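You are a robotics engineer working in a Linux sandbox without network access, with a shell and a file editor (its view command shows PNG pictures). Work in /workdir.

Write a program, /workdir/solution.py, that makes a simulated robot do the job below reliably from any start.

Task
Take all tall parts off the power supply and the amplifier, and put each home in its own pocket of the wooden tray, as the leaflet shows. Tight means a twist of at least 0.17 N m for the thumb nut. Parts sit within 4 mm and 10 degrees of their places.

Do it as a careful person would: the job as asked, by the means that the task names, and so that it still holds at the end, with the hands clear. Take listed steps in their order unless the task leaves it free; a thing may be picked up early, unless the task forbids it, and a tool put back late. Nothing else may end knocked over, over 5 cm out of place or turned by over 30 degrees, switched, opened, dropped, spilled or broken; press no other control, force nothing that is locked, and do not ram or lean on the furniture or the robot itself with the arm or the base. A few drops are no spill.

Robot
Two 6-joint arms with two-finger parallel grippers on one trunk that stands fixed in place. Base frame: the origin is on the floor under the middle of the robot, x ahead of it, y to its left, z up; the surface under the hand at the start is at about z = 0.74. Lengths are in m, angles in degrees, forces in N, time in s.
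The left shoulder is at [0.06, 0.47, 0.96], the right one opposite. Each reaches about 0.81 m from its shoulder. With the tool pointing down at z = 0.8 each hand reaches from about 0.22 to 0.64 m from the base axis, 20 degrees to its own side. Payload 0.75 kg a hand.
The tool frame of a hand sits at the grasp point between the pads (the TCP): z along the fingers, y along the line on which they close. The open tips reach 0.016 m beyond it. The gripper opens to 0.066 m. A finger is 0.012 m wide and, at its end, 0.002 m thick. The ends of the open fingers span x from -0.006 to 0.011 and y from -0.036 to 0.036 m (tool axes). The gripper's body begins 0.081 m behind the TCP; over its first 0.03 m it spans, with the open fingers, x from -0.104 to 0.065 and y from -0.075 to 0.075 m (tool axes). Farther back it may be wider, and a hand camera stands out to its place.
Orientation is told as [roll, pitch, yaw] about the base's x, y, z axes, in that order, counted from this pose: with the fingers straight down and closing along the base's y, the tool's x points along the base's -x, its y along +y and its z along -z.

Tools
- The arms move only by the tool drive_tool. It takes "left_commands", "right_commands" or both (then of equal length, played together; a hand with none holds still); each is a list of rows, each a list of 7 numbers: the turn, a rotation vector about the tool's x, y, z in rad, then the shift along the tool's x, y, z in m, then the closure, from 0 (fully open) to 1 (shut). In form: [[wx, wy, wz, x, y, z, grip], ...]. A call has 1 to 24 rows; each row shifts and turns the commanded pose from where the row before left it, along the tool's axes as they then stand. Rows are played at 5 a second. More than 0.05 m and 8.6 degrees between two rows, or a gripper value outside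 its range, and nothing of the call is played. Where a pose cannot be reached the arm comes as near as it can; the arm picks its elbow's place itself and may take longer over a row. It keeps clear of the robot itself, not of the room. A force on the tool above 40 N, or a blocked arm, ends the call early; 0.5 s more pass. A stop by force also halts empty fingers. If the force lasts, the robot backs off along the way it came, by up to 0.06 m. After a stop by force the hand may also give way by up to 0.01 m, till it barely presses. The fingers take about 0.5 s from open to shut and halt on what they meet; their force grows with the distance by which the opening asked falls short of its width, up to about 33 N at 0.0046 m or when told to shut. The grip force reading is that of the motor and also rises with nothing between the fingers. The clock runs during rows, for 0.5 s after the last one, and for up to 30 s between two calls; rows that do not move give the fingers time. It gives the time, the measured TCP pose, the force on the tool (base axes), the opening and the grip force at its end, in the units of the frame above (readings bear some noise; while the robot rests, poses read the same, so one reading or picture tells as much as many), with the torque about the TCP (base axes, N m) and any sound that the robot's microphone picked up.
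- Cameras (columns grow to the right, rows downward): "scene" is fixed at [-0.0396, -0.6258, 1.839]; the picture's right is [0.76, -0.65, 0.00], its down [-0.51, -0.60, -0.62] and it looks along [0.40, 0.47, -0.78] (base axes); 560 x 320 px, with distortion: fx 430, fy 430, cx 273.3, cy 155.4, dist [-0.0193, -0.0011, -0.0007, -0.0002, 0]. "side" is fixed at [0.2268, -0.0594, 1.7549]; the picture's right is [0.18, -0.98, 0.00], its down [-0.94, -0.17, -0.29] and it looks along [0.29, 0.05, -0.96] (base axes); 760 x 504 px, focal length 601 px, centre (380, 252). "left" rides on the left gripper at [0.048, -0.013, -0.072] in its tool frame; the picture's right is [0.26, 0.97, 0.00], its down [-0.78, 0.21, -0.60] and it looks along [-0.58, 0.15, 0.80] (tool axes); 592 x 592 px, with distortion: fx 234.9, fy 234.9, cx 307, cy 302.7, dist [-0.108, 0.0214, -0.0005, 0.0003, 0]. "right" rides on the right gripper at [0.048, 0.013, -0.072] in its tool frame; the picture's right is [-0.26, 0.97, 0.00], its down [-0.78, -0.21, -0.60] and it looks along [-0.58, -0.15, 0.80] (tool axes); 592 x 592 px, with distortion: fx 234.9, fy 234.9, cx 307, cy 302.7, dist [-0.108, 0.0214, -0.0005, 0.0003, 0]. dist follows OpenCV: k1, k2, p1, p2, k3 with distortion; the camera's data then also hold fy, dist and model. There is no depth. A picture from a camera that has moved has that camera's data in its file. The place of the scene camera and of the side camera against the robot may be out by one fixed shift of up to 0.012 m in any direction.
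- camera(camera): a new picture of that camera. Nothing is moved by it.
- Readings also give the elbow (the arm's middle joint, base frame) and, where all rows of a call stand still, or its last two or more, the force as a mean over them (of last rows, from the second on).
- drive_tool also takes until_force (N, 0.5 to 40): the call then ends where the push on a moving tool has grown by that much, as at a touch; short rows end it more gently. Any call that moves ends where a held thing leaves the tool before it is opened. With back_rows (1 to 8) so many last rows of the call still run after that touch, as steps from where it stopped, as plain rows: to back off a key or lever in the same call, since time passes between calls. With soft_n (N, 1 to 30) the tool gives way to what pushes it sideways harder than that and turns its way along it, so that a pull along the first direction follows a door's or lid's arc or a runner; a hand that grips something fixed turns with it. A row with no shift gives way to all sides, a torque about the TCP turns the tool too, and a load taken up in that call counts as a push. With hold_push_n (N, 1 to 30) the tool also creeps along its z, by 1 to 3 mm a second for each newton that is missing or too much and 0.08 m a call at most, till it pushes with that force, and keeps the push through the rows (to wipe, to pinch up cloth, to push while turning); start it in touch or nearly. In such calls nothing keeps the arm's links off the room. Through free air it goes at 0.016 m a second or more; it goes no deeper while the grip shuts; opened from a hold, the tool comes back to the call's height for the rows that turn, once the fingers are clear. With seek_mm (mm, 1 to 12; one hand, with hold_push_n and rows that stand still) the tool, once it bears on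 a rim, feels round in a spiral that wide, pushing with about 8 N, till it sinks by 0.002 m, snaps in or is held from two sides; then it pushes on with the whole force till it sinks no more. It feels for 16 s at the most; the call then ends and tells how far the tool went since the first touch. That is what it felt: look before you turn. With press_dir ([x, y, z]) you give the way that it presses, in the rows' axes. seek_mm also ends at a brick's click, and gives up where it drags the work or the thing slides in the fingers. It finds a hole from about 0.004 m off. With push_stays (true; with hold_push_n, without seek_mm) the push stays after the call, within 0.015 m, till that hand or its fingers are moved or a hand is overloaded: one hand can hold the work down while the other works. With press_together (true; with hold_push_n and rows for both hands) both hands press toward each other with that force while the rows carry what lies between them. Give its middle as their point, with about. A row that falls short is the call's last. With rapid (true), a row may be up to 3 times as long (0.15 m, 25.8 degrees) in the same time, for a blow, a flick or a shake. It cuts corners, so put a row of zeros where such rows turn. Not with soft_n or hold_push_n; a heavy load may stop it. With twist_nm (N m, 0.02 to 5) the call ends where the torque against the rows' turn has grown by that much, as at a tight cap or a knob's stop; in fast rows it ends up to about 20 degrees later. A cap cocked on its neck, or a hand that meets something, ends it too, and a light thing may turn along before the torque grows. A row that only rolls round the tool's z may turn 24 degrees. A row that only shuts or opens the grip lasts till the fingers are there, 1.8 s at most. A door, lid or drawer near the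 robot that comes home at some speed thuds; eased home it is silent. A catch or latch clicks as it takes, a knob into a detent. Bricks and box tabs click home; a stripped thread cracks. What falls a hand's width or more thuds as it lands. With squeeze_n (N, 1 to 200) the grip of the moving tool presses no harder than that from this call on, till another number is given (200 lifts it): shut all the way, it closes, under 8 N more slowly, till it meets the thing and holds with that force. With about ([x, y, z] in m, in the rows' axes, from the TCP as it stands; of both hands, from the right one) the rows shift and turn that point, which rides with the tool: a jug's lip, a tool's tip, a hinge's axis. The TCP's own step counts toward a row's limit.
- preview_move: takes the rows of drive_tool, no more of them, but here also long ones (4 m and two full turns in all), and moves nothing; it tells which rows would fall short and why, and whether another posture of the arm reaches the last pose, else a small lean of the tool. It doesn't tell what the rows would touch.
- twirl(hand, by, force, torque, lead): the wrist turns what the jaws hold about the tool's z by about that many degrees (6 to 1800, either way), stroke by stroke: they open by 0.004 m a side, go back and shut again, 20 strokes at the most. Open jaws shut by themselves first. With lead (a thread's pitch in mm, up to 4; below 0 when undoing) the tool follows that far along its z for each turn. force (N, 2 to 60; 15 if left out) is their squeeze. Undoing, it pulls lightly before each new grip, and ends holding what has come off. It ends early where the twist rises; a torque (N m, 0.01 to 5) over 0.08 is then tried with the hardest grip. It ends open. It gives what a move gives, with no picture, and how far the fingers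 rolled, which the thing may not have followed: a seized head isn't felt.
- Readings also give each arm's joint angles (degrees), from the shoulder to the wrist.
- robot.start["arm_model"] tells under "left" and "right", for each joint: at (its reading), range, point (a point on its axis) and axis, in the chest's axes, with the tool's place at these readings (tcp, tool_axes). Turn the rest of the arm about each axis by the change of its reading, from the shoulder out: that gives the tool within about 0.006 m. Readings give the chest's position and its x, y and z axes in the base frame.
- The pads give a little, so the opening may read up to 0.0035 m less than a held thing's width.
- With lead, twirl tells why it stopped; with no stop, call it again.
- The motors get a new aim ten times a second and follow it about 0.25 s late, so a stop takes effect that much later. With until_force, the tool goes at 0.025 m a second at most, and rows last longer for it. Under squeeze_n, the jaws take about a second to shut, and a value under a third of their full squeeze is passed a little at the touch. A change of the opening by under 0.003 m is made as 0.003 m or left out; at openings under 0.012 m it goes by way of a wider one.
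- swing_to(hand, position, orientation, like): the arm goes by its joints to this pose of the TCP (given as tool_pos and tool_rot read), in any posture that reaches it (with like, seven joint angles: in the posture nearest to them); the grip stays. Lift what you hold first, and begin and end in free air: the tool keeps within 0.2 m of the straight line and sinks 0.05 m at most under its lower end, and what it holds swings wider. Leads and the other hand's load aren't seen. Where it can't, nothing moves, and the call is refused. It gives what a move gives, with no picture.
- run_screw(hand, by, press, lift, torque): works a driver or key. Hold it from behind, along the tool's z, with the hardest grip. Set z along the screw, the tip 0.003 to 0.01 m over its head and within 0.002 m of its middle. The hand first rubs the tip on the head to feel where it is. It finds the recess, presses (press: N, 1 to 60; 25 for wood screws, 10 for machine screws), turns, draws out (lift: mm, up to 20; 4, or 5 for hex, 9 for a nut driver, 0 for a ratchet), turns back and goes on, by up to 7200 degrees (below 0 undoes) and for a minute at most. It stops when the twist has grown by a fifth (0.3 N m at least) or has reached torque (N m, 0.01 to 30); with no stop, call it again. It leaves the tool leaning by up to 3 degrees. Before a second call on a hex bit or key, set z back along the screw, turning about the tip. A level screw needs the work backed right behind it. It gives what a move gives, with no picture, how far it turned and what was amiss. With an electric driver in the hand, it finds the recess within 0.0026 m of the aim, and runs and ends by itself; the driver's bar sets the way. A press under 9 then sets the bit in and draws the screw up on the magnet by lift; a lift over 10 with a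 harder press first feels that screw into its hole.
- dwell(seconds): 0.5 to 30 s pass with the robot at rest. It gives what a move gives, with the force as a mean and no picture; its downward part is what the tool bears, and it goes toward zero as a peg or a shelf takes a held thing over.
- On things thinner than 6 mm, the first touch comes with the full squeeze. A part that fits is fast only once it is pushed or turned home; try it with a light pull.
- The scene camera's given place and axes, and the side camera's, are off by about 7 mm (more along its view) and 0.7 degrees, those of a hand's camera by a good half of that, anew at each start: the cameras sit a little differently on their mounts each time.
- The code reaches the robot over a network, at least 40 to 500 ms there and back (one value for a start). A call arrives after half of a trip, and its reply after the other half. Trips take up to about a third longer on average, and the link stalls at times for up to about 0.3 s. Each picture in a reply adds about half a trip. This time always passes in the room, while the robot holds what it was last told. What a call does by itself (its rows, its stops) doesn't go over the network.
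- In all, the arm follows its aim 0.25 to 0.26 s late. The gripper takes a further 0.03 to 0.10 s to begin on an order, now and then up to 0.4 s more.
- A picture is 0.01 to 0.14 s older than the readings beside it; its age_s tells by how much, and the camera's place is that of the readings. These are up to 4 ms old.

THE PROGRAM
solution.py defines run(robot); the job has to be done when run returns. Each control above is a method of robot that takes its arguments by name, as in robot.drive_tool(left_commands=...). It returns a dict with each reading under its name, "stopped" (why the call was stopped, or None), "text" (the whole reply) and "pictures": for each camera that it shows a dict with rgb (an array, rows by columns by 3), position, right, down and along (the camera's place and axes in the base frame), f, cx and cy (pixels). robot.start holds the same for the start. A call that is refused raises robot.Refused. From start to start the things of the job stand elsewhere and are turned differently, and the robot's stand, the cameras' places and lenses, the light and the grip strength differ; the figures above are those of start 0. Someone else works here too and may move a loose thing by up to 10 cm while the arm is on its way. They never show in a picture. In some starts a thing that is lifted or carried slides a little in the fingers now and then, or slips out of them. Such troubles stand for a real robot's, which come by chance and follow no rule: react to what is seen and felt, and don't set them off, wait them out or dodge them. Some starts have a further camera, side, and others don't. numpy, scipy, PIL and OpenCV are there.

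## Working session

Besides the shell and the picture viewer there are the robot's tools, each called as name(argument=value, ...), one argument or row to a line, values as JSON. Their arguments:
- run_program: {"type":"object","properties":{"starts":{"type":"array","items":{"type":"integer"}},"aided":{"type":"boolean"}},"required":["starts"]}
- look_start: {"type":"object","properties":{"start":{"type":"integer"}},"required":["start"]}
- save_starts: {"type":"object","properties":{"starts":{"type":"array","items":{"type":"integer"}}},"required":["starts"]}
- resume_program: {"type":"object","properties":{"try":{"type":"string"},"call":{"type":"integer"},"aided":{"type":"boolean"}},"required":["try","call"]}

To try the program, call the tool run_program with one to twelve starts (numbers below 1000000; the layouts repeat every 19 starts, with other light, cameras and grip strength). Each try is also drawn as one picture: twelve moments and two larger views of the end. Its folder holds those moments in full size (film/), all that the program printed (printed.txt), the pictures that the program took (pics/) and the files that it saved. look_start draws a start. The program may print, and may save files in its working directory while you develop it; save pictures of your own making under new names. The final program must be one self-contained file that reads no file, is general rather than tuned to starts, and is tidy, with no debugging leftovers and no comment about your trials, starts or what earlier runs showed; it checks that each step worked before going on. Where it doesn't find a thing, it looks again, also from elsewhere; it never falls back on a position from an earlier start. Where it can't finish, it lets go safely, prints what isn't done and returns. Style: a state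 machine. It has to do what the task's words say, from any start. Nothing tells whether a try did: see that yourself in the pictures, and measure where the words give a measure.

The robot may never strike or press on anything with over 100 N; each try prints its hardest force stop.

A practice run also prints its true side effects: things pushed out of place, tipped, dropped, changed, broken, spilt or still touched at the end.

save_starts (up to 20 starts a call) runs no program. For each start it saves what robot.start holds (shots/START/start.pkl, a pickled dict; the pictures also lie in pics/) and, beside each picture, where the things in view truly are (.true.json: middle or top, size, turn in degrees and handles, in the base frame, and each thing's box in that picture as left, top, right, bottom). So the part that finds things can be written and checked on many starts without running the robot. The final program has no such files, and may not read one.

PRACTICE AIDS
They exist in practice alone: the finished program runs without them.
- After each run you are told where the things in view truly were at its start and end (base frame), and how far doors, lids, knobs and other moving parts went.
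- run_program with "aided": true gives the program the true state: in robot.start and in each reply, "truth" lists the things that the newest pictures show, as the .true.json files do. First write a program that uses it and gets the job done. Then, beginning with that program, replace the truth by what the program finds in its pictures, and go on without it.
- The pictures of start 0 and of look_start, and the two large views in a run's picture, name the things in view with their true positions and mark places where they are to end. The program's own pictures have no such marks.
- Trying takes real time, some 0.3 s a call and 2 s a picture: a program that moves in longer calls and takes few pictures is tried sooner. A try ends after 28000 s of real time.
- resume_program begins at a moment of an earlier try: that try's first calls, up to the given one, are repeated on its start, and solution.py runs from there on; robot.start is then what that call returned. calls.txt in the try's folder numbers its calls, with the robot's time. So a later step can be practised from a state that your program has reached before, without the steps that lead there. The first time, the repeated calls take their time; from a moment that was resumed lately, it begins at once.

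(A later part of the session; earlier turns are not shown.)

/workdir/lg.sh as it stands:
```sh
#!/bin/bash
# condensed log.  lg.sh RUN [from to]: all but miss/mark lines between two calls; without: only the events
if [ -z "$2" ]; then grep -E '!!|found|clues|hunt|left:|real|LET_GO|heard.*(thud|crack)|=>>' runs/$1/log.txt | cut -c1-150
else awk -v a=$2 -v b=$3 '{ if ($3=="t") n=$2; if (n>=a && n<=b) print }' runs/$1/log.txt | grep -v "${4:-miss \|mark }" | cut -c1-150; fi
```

run_program(
  starts=[106,107,108,110,111,113],
)

```text
start 106: the program ran to its end; ended at 1790 s after 784 calls; force stops 0; side effects: none; picture: runs/020_start106/film.png
truly, at the start (base frame, m): pocket tray middle [0.474, -0.013, 0.746], turned -90.0 degrees; main transformer middle [0.51, 0.383, 0.764], turned -90.0 degrees; little choke middle [0.578, 0.3, 0.76], turned -90.0 degrees; little choke middle [0.442, 0.3, 0.76], turned -90.0 degrees; wide ring coil middle [0.51, 0.3, 0.755], turned -90.0 degrees; narrow ring coil middle [0.442, -0.291, 0.753], turned -90.0 degrees; narrow ring coil middle [0.442, -0.399, 0.753], turned -90.0 degrees; long cooling block middle [0.566, -0.291, 0.764], turned -90.0 degrees; long cooling block middle [0.566, -0.399, 0.764], turned -90.0 degrees; short cooling block middle [0.465, -0.345, 0.759], turned -90.0 degrees; fat capacitor middle [0.58, -0.345, 0.765], turned -90.0 degrees; fat capacitor middle [0.526, -0.345, 0.765], turned -90.0 degrees; slim capacitor middle [0.499, -0.291, 0.759], turned -90.0 degrees; slim capacitor middle [0.499, -0.399, 0.759], turned -90.0 degrees; shield cover middle [0.391, 0.425, 0.766], turned -95.0 degrees; steel brace middle [0.51, 0.383, 0.793], turned -90.0 degrees
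truly, at the end (base frame, m): pocket tray middle [0.476, -0.015, 0.746], turned -91.0 degrees; main transformer middle [0.515, 0.171, 0.763], turned -91.0 degrees; little choke middle [0.514, 0.116, 0.759], turned -91.0 degrees; little choke middle [0.514, 0.07, 0.759], turned -91.0 degrees; wide ring coil middle [0.454, 0.171, 0.755], turned -104.0 degrees; narrow ring coil middle [0.449, 0.072, 0.753], turned 94.0 degrees; narrow ring coil middle [0.452, 0.12, 0.753], turned -123.0 degrees; long cooling block middle [0.482, -0.096, 0.763], turned -91.0 degrees; long cooling block middle [0.481, -0.133, 0.763], turned -91.0 degrees; short cooling block middle [0.433, -0.173, 0.758], turned -90.0 degrees; fat capacitor middle [0.476, -0.173, 0.764], turned -73.0 degrees; fat capacitor middle [0.519, -0.172, 0.764], turned -76.0 degrees; slim capacitor middle [0.459, -0.211, 0.758], turned -76.0 degrees; slim capacitor middle [0.503, -0.211, 0.758], turned -76.0 degrees; shield cover middle [0.52, 0.004, 0.767], turned 89.0 degrees; steel brace middle [0.484, -0.053, 0.75], turned 89.0 degrees
All parts are in their pockets.

start 107: the program ran to its end; ended at 1530 s after 753 calls; force stops 0; side effects: none; picture: runs/020_start107/film.png
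truly, at the start (base frame, m): pocket tray middle [0.511, -0.011, 0.746], turned -82.0 degrees; main transformer middle [0.51, 0.383, 0.764], turned -90.0 degrees; little choke middle [0.578, 0.3, 0.76], turned -90.0 degrees; little choke middle [0.442, 0.3, 0.76], turned -90.0 degrees; wide ring coil middle [0.51, 0.3, 0.755], turned -90.0 degrees; narrow ring coil middle [0.442, -0.291, 0.753], turned -90.0 degrees; narrow ring coil middle [0.442, -0.399, 0.753], turned -90.0 degrees; long cooling block middle [0.566, -0.291, 0.764], turned -90.0 degrees; long cooling block middle [0.566, -0.399, 0.764], turned -90.0 degrees; short cooling block middle [0.465, -0.345, 0.759], turned -90.0 degrees; fat capacitor middle [0.58, -0.345, 0.765], turned -90.0 degrees; fat capacitor middle [0.526, -0.345, 0.765], turned -90.0 degrees; slim capacitor middle [0.499, -0.291, 0.759], turned -90.0 degrees; slim capacitor middle [0.499, -0.399, 0.759], turned -90.0 degrees; shield cover middle [0.636, 0.404, 0.766], turned 168.0 degrees; steel brace middle [0.51, 0.383, 0.793], turned -90.0 degrees
truly, at the end (base frame, m): pocket tray middle [0.511, -0.013, 0.746], turned -82.0 degrees; main transformer middle [0.519, 0.176, 0.763], turned -82.0 degrees; little choke middle [0.528, 0.122, 0.759], turned -82.0 degrees; little choke middle [0.534, 0.076, 0.759], turned -82.0 degrees; wide ring coil middle [0.46, 0.166, 0.755], turned -111.0 degrees; narrow ring coil middle [0.474, 0.067, 0.753], turned 39.0 degrees; narrow ring coil middle [0.467, 0.113, 0.753], turned 7.0 degrees; long cooling block middle [0.532, -0.091, 0.763], turned -82.0 degrees; long cooling block middle [0.536, -0.129, 0.763], turned -82.0 degrees; short cooling block middle [0.495, -0.174, 0.758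], turned -81.0 degrees; fat capacitor middle [0.577, -0.163, 0.764], turned -81.0 degrees; fat capacitor middle [0.537, -0.17, 0.764], turned -67.0 degrees; slim capacitor middle [0.571, -0.203, 0.758], turned -22.0 degrees; slim capacitor middle [0.525, -0.209, 0.758], turned -81.0 degrees; shield cover middle [0.553, 0.013, 0.767], turned 98.0 degrees; steel brace middle [0.525, -0.05, 0.75], turned 98.0 degrees
All parts are in their pockets.

start 108: the program ran to its end; ended at 1628 s after 798 calls; force stops 0; side effects: none; picture: runs/020_start108/film.png
truly, at the start (base frame, m): pocket tray middle [0.516, -0.011, 0.746], turned -92.0 degrees; main transformer middle [0.51, 0.383, 0.764], turned -90.0 degrees; little choke middle [0.578, 0.3, 0.76], turned -90.0 degrees; little choke middle [0.442, 0.3, 0.76], turned -90.0 degrees; wide ring coil middle [0.51, 0.3, 0.755], turned -90.0 degrees; narrow ring coil middle [0.442, -0.291, 0.753], turned -90.0 degrees; narrow ring coil middle [0.442, -0.399, 0.753], turned -90.0 degrees; long cooling block middle [0.566, -0.291, 0.764], turned -90.0 degrees; long cooling block middle [0.566, -0.399, 0.764], turned -90.0 degrees; short cooling block middle [0.465, -0.345, 0.759], turned -90.0 degrees; fat capacitor middle [0.58, -0.345, 0.765], turned -90.0 degrees; fat capacitor middle [0.526, -0.345, 0.765], turned -90.0 degrees; slim capacitor middle [0.499, -0.291, 0.759], turned -90.0 degrees; slim capacitor middle [0.499, -0.399, 0.759], turned -90.0 degrees; shield cover middle [0.38, 0.259, 0.761], turned 178.0 degrees; steel brace middle [0.51, 0.383, 0.793], turned -90.0 degrees
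truly, at the end (base frame, m): pocket tray middle [0.52, -0.012, 0.746], turned -92.0 degrees; main transformer middle [0.562, 0.173, 0.763], turned -92.0 degrees; little choke middle [0.561, 0.118, 0.759], turned -92.0 degrees; little choke middle [0.56, 0.07, 0.759], turned -93.0 degrees; wide ring coil middle [0.5, 0.173, 0.755], turned -107.0 degrees; narrow ring coil middle [0.499, 0.073, 0.753], turned -47.0 degrees; narrow ring coil middle [0.5, 0.121, 0.753], turned -18.0 degrees; long cooling block middle [0.527, -0.092, 0.763], turned -92.0 degrees; long cooling block middle [0.525, -0.129, 0.763], turned -92.0 degrees; short cooling block middle [0.476, -0.167, 0.758], turned -92.0 degrees; fat capacitor middle [0.558, -0.172, 0.764], turned -76.0 degrees; fat capacitor middle [0.519, -0.17, 0.764], turned -77.0 degrees; slim capacitor middle [0.499, -0.209, 0.758], turned -76.0 degrees; slim capacitor middle [0.544, -0.21, 0.758], turned -77.0 degrees; shield cover middle [0.565, 0.007, 0.767], turned 88.0 degrees; steel brace middle [0.528, -0.05, 0.75], turned -93.0 degrees
carry: stopped in row 15 (left hand): the held thing left the tool; the commanded pose is now the measured one
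All parts are in their pockets.

start 110: the program ran to its end; ended at 2026 s after 1023 calls; force stops 0; side effects: none; picture: runs/020_start110/film.png
truly, at the start (base frame, m): pocket tray middle [0.476, -0.069, 0.746], turned 94.0 degrees; main transformer middle [0.51, 0.333, 0.764], turned -90.0 degrees; little choke middle [0.578, 0.25, 0.76], turned -90.0 degrees; little choke middle [0.442, 0.25, 0.76], turned -90.0 degrees; wide ring coil middle [0.51, 0.25, 0.755], turned -90.0 degrees; narrow ring coil middle [0.442, -0.341, 0.753], turned -90.0 degrees; narrow ring coil middle [0.442, -0.449, 0.753], turned -90.0 degrees; long cooling block middle [0.566, -0.341, 0.764], turned -90.0 degrees; long cooling block middle [0.566, -0.449, 0.764], turned -90.0 degrees; short cooling block middle [0.465, -0.395, 0.759], turned -90.0 degrees; fat capacitor middle [0.58, -0.395, 0.765], turned -90.0 degrees; fat capacitor middle [0.526, -0.395, 0.765], turned -90.0 degrees; slim capacitor middle [0.499, -0.341, 0.759], turned -90.0 degrees; slim capacitor middle [0.499, -0.449, 0.759], turned -90.0 degrees; shield cover middle [0.401, 0.386, 0.767], turned -16.0 degrees; steel brace middle [0.51, 0.333, 0.793], turned -90.0 degrees
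truly, at the end (base frame, m): pocket tray middle [0.476, -0.069, 0.746], turned 94.0 degrees; main transformer middle [0.453, -0.258, 0.763], turned 94.0 degrees; little choke middle [0.449, -0.204, 0.759], turned 94.0 degrees; little choke middle [0.447, -0.155, 0.759], turned 95.0 degrees; wide ring coil middle [0.517, -0.251, 0.755], turned -134.0 degrees; narrow ring coil middle [0.513, -0.197, 0.753], turned -59.0 degrees; narrow ring coil middle [0.509, -0.149, 0.753], turned -56.0 degrees; long cooling block middle [0.459, 0.047, 0.763], turned -85.0 degrees; long cooling block middle [0.461, 0.008, 0.763], turned -86.0 degrees; short cooling block middle [0.503, 0.092, 0.758], turned 94.0 degrees; fat capacitor middle [0.419, 0.083, 0.764], turned -70.0 degrees; fat capacitor middle [0.446, 0.076, 0.763], turned -44.0 degrees; slim capacitor middle [0.474, 0.128, 0.758], turned -28.0 degrees; slim capacitor middle [0.429, 0.125, 0.758], turned -11.0 degrees; shield cover middle [0.432, -0.093, 0.767], turned 94.0 degrees; steel brace middle [0.464, -0.031, 0.75], turned 94.0 degrees
unscrew: stopped in row 3 (left hand): the held thing left the tool; the commanded pose is now the measured one
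carry: stopped in row 11 (left hand): the held thing left the tool; the commanded pose is now the measured one
Not in the tray: fat capacitor

start 111: the program ran to its end; ended at 1343 s after 707 calls; force stops 0; side effects: none; picture: runs/020_start111/film.png
truly, at the start (base frame, m): pocket tray middle [0.489, 0.006, 0.746], turned -84.0 degrees; main transformer middle [0.51, 0.383, 0.764], turned -90.0 degrees; little choke middle [0.578, 0.3, 0.76], turned -90.0 degrees; little choke middle [0.442, 0.3, 0.76], turned -90.0 degrees; wide ring coil middle [0.51, 0.3, 0.755], turned -90.0 degrees; narrow ring coil middle [0.442, -0.291, 0.753], turned -90.0 degrees; narrow ring coil middle [0.442, -0.399, 0.753], turned -90.0 degrees; long cooling block middle [0.566, -0.291, 0.764], turned -90.0 degrees; long cooling block middle [0.566, -0.399, 0.764], turned -90.0 degrees; short cooling block middle [0.465, -0.345, 0.759], turned -90.0 degrees; fat capacitor middle [0.58, -0.345, 0.765], turned -90.0 degrees; fat capacitor middle [0.526, -0.345, 0.765], turned -90.0 degrees; slim capacitor middle [0.499, -0.291, 0.759], turned -90.0 degrees; slim capacitor middle [0.499, -0.399, 0.759], turned -90.0 degrees; shield cover middle [0.38, 0.349, 0.766], turned 23.0 degrees; steel brace middle [0.51, 0.383, 0.793], turned -90.0 degrees
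truly, at the end (base frame, m): pocket tray middle [0.491, 0.007, 0.746], turned -84.0 degrees; main transformer middle [0.509, 0.194, 0.763], turned -84.0 degrees; little choke middle [0.512, 0.142, 0.759], turned -85.0 degrees; little choke middle [0.52, 0.095, 0.759], turned -84.0 degrees; wide ring coil middle [0.447, 0.188, 0.755], turned -114.0 degrees; narrow ring coil middle [0.457, 0.088, 0.753], turned 36.0 degrees; narrow ring coil middle [0.454, 0.136, 0.753], turned -39.0 degrees; long cooling block middle [0.508, -0.071, 0.763], turned -84.0 degrees; long cooling block middle [0.51, -0.109, 0.763], turned -84.0 degrees; short cooling block middle [0.466, -0.153, 0.758], turned -84.0 degrees; fat capacitor middle [0.551, -0.145, 0.764], turned -69.0 degrees; fat capacitor middle [0.511, -0.15, 0.764], turned -69.0 degrees; slim capacitor middle [0.541, -0.185, 0.758], turned -70.0 degrees; slim capacitor middle [0.495, -0.189, 0.758], turned -68.0 degrees; shield cover middle [0.533, 0.032, 0.767], turned 95.0 degrees; steel brace middle [0.504, -0.031, 0.75], turned 96.0 degrees
All parts are in their pockets.

start 113: the program ran to its end; ended at 2309 s after 1039 calls; force stops 0; side effects: none; picture: runs/020_start113/film.png
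truly, at the start (base frame, m): pocket tray middle [0.441, -0.016, 0.746], turned 88.0 degrees; main transformer middle [0.46, 0.383, 0.764], turned -90.0 degrees; little choke middle [0.528, 0.3, 0.76], turned -90.0 degrees; little choke middle [0.392, 0.3, 0.76], turned -90.0 degrees; wide ring coil middle [0.46, 0.3, 0.755], turned -90.0 degrees; narrow ring coil middle [0.392, -0.291, 0.753], turned -90.0 degrees; narrow ring coil middle [0.392, -0.399, 0.753], turned -90.0 degrees; long cooling block middle [0.516, -0.291, 0.764], turned -90.0 degrees; long cooling block middle [0.516, -0.399, 0.764], turned -90.0 degrees; short cooling block middle [0.415, -0.345, 0.759], turned -90.0 degrees; fat capacitor middle [0.53, -0.345, 0.765], turned -90.0 degrees; fat capacitor middle [0.476, -0.345, 0.765], turned -90.0 degrees; slim capacitor middle [0.449, -0.291, 0.759], turned -90.0 degrees; slim capacitor middle [0.449, -0.399, 0.759], turned -90.0 degrees; shield cover middle [0.672, 0.325, 0.761], turned -140.0 degrees; steel brace middle [0.46, 0.383, 0.793], turned -90.0 degrees
truly, at the end (base frame, m): pocket tray middle [0.442, -0.013, 0.746], turned 88.0 degrees; main transformer middle [0.398, -0.197, 0.763], turned 88.0 degrees; little choke middle [0.4, -0.142, 0.759], turned 88.0 degrees; little choke middle [0.402, -0.095, 0.759], turned 88.0 degrees; wide ring coil middle [0.46, -0.2, 0.755], turned -92.0 degrees; narrow ring coil middle [0.466, -0.097, 0.753], turned -78.0 degrees; narrow ring coil middle [0.462, -0.145, 0.753], turned -64.0 degrees; long cooling block middle [0.437, 0.067, 0.763], turned -92.0 degrees; long cooling block middle [0.306, 0.009, 0.749], turned 140.0 degrees; short cooling block middle [0.49, 0.142, 0.758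], turned 88.0 degrees; fat capacitor middle [0.445, 0.145, 0.764], turned -17.0 degrees; fat capacitor middle [0.405, 0.146, 0.764], turned -30.0 degrees; slim capacitor middle [0.419, 0.185, 0.758], turned -33.0 degrees; slim capacitor middle [0.465, 0.182, 0.758], turned -17.0 degrees; shield cover middle [0.398, -0.032, 0.767], turned -93.0 degrees; steel brace middle [0.436, 0.025, 0.75], turned -92.0 degrees
carry: stopped in row 6 (left hand): the held thing left the tool; the commanded pose is now the measured one
Not in the tray: long block
```

```bash
cd /workdir; ls runs/020_start110; for s in 106 107 108 111 110 113; do echo "== $s"; ./lg.sh 020_start$s | grep -v 'clues\|  found' | cut -c1-150 | tail -n +2; done
```

```text
calls.txt
film
film.png
log.pkl
log.txt
pics
printed.txt
rec.pkl
solution.py
== 106
  =>> 0s nut held left lean 0 cost 1.3  home
  =>> 1s nut held left lean 0 cost 3.5  [0.41, 0.038, 0.761] tilt 0 yaw 15
  =>> 0s nut held left lean 10 cost 0.7  home
  =>> 0s brace held right lean 9 cost 4.0  [0.48, -0.072, 0.756] tilt 0 yaw 90
  !! doubted at release brace 343
    hunt brace [348, 350, 352] 44s M 1.08 (0.65 685, fav 0.00) [0.481, -0.05, 0.754] tilt 3 yaw 90
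  =>> 0s cover held left lean -29 cost 1.2  home
  =>> 0s transformer held left lean -1 cost 0.0  home
  !! missed fat capacitor 738
  =>> 0s fat capacitor held right lean 8 cost 0.1  home
  left: []
real 1276 cpu 110 sim 1790
== 107
  =>> 1s nut held left lean 0 cost 3.5  [0.39, 0.03, 0.749] tilt 0 yaw 15
  =>> 1s nut held left lean 0 cost 3.6  [0.39, 0.03, 0.749] tilt 0 yaw 15
  !! missed nut 280
  !! missed brace 333
  !! missed brace 341
  !! missed brace 348
  !! missed short block 564
  !! missed fat capacitor 686
  left: []
real 1099 cpu 66 sim 1530
== 108
  =>> 1s nut held left lean 0 cost 3.5  [0.392, 0.12, 0.749] tilt 0 yaw 30
  =>> 1s nut held left lean 0 cost 3.6  [0.392, 0.101, 0.749] tilt 0 yaw 30
  !! carry brace 297 stopped in row 15 (left hand): the held thing left the tool; the commanded pose is now the measured one
    hunt brace [305, 307, 310] 42s M 1.22 (0.58 721, fav 0.25) [0.411, 0.097, 0.744] tilt 0 yaw 3
  =>> 0s brace held right lean 30 cost 1.0  home
  =>> 0s brace held right lean 29 cost 2.6  home
  !! missed brace 330
  !! missed brace 335
  !! missed brace 343
  !! missed cover 375
  !! missed cover 382
  !! missed cover 390
  !! missed cover 396
  !! missed cover 403
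  =>> 0s choke held left lean 10 cost 0.7  home
  left: []
real 1234 cpu 110 sim 1628
== 111
  =>> 0s nut held left lean 1 cost 1.7  home
  =>> 1s nut held left lean 0 cost 3.6  [0.42, 0.09, 0.761] tilt 0 yaw 30
  !! missed nut 261
  !! missed nut 269
  !! missed nut 277
  !! missed brace 335
  left: []
real 1004 cpu 65 sim 1344
== 110
  !! unscrew nut 113 stopped in row 3 (left hand): the held thing left the tool; the commanded pose is now the measured one
  =>> 1s nut held left lean 0 cost 3.0  [0.403, 0.021, 0.761] tilt 0 yaw 30
  =>> 1s nut held left lean 0 cost 3.1  [0.403, 0.029, 0.761] tilt 0 yaw 30
  !! carry choke 453 stopped in row 11 (left hand): the held thing left the tool; the commanded pose is now the measured one
    hunt choke [461, 463, 466] 13s M 1.13 (0.53 443, fav 0.25) [0.508, 0.139, 0.766] tilt 0 yaw -138
  !! doubted at release long block 767
    hunt long block [772, 774, 776] 27s M 1.25 (0.60 555, fav 0.25) [0.452, 0.011, 0.767] tilt 7 yaw 95
  =>> 0s long block held left lean 20 cost 0.5  home
  !! missed fat capacitor 847
  !! doubted at release fat capacitor 886
    hunt fat capacitor [891, 893, 896] 9s M 1.05 (0.52 241, fav 0.25) [0.439, 0.078, 0.764] tilt 87 yaw -136
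  left: [('fat capacitor', 'lost')]
    hunt fat capacitor [933, 935, 938] 9s M 0.99 (0.54 239, fav 0.15) [0.439, 0.078, 0.763] tilt 88 yaw -136
  left: [('narrow coil', 'lost'), ('fat capacitor', 'lost')]
    hunt narrow coil [975, 977, 980] 6s M 1.33 (0.49 183, fav 0.25) [0.507, -0.195, 0.755] tilt 5 yaw -0
    hunt fat capacitor [985, 987, 990] 10s M 0.93 (0.57 241, fav 0.05) [0.439, 0.078, 0.764] tilt 88 yaw -136
  left: [('fat capacitor', 'loose')]
real 1516 cpu 167 sim 2026
== 113
  =>> 1s nut held left lean 0 cost 3.0  [0.332, 0.055, 0.749] tilt 0 yaw 15
  =>> 0s nut held right lean 10 cost 0.1  home
  =>> 1s nut held left lean 0 cost 3.0  [0.332, 0.055, 0.749] tilt 0 yaw 15
  =>> 1s choke held left lean 0 cost 3.1  [0.331, 0.015, 0.753] tilt 0 yaw -180
  =>> 1s transformer held left lean 1 cost 3.1  [0.331, 0.015, 0.757] tilt 0 yaw 180
  !! refound tray 562 [ 0.4427 -0.0161] 87.2
  !! carry long block 741 stopped in row 6 (left hand): the held thing left the tool; the commanded pose is now the measured one
    hunt long block [749, 751, 754] 19s M 0.81 (0.48 954, fav 0.01) [0.309, 0.007, 0.749] tilt 89 yaw 18
    hunt long block [756, 758, 761] 23s M 0.95 (0.56 810, fav 0.02) [0.307, 0.006, 0.748] tilt 90 yaw -44
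  left: [('narrow coil', 'lost'), ('long block', 'lost')]
    hunt narrow coil [886, 888, 890] 6s M 1.44 (0.54 183, fav 0.25) [0.467, -0.101, 0.754] tilt 2 yaw 87
    hunt long block [895, 897, 900] 15s M 0.78 (0.51 954, fav -0.07) [0.309, 0.007, 0.749] tilt 89 yaw 31
    hunt long block [902, 904, 907] 18s M 0.90 (0.58 810, fav -0.07) [0.308, 0.006, 0.749] tilt 90 yaw -33
    hunt long block [910, 912, 915] 16s M 0.78 (0.51 954, fav -0.07) [0.308, 0.007, 0.749] tilt 89 yaw 43
    hunt long block [918, 920, 923] 17s M 0.08 (0.20 485, fav -0.25) [0.416, 0.28, 0.777] tilt 84 yaw 7
    hunt long block [926, 928, 931] 14s M -0.48 (0.14 530, fav -0.25) [0.477, -0.399, 0.766] tilt 6 yaw 7
    hunt long block [934, 936, 939] 16s M 0.81 (0.53 928, fav -0.07) [0.308, 0.007, 0.75] tilt 89 yaw 22
  left: [('long block', 'lost')]
    hunt long block [974, 976, 979] 15s M 0.76 (0.37 954, fav 0.14) [0.305, 0.023, 0.75] tilt 89 yaw -40
    hunt long block [981, 983, 986] 21s M 0.78 (0.56 810, fav -0.16) [0.308, 0.006, 0.749] tilt 90 yaw 28
    hunt long block [989, 991, 994] 17s M 0.69 (0.51 954, fav -0.16) [0.308, 0.007, 0.749] tilt 89 yaw 29
    hunt long block [996, 998, 1001] 15s M -0.57 (0.11 508, fav -0.25) [0.477, -0.397, 0.766] tilt 2 yaw 4
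    hunt long block [1003, 1005, 1008] 20s M -0.04 (0.13 523, fav -0.25) [0.366, -0.343, 0.776] tilt 88 yaw -0
  left: [('long block', 'loose')]
real 1771 cpu 344 sim 2308
```

```bash
cd /workdir; ./lg.sh 020_start110 835 890 'zzz' | cut -c1-110; python3 rv.py 020_start110 846 848 849 886 891 893 896 g
```

```text
  pull 836 t 1604
      heard pop 837
  carry 838 t 1608
      mark tray 841 0.65 87 0.0 0.2 0.2 -0.0 -0.0 -0.0
    held 841 0.64 89 | -0.7 -0.4 0.0 | 0.1 -0.1 0.0 
  set_down 841 t 1614
      miss 1.9 -1.6 -1.9 c 842
      miss 1.3 -0.9 1.0 c 843
      miss 0.3 -3.4 -2.9 c 844
      miss -0.4 2.3 5.6 c 846
  !! missed fat capacitor 847
  carry 847 t 1624
      mark tray 849 0.72 100 -0.2 0.2 0.3 -0.1 -0.0 -0.1
    held 849 0.68 89 | -0.2 -0.1 -0.0 | -0.4 1.1 0.2 
  set_down 849 t 1626
      miss -0.7 0.3 0.5 c 850
      miss 3.9 0.9 3.3 c 851
      miss 0.6 0.9 0.7 c 852
      miss 1.2 0.1 0.0 c 854
  release 854 t 1634
      mark tray 859 0.71 101 -0.3 -0.1 0.3 -0.1 -0.0 -0.0
    fit fat capacitor [859] 0.66 109 | -0.5 -0.2 0.1 | 0.1 -0.0 0.0
    fit fat capacitor [859] 0.67 109 | -0.7 -0.5 0.5 | 0.6 -0.2 0.0
CHOOSE 859 t 1639
  => 0s fat capacitor mounted right lean 30 cost 3.3  home
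  reach 862 t 1644
      mark ampl 864 0.61 194 0.8 -0.6 0.3 -0.1 -0.1 -0.1
    fit fat capacitor [864] 0.55 119 | 0.0 -1.1 0.1 | 0.0 -0.0 0.0
  grip 864 t 1649
      miss -1.1 0.4 3.2 c 866
      miss -1.8 0.7 -0.3 c 867
      miss -1.5 0.4 -1.0 c 868
      miss -0.6 0.7 3.4 c 869
      miss -0.5 -0.1 -1.7 c 870
      miss -0.5 -0.1 -1.7 c 870
      miss -0.5 -0.1 -1.7 c 870
      miss -0.5 -0.1 -1.7 c 870
      miss -0.5 -0.1 -1.7 c 870
      heard pop 871
  pull 871 t 1659
  carry 873 t 1662
      mark tray 876 0.61 81 0.5 0.1 0.1 -0.0 -0.0 0.0
    held 876 0.64 90 | 1.4 -0.5 0.7 | 0.2 -0.4 -0.1 
  set_down 876 t 1668
      miss 0.6 2.6 0.6 c 877
      miss -0.2 0.4 -2.7 c 878
      miss 0.9 0.5 -1.3 c 879
      miss 1.2 0.4 -0.0 c 881
  release 881 t 1676
      mark tray 886 0.53 103 0.1 0.6 -0.1 0.0 -0.0 0.0
    fit fat capacitor [886] 0.23 112 | 0.8 -2.1 0.0 | 0.1 0.0 0.0
    fit fat capacitor [886] 0.27 116 | -1.1 -2.3 -2.1 | 5.6 -9.9 0.0
  !! doubted at release fat capacitor 886
CHOOSE 886 t 1681
  search 889 t 1687
    clues fat capacitor (0.442 0.088: 1.40) (0.521 -0.393: 0.02) (0.450 0.041: 0.33) (0.536 -0.647: 0.22) (0.4
      mark tray 891 0.60 115 0.7 -0.0 -0.1 0.0 -0.1 0.0
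      mark supp 891 0.59 102 -0.1 0.2 0.2 0.0 0.0 -0.0
      mark tray 893 0.67 118 0.5 -0.5 -0.1 -0.0 -0.0 0.1
      mark tray 896 0.60 108 -0.0 -0.3 -0.0 -0.0 -0.0 -0.0
      mark supp 896 0.70 121 0.1 0.5 0.3 0.0 0.0 -0.1
    hunt fat capacitor [891, 893, 896] 9s M 1.05 (0.52 241, fav 0.25) [0.439, 0.078, 0.764] tilt 87 yaw -136
  found fat capacitor [0.439, 0.078, 0.764] tilt 87 yaw -136
none 846
none 848
```

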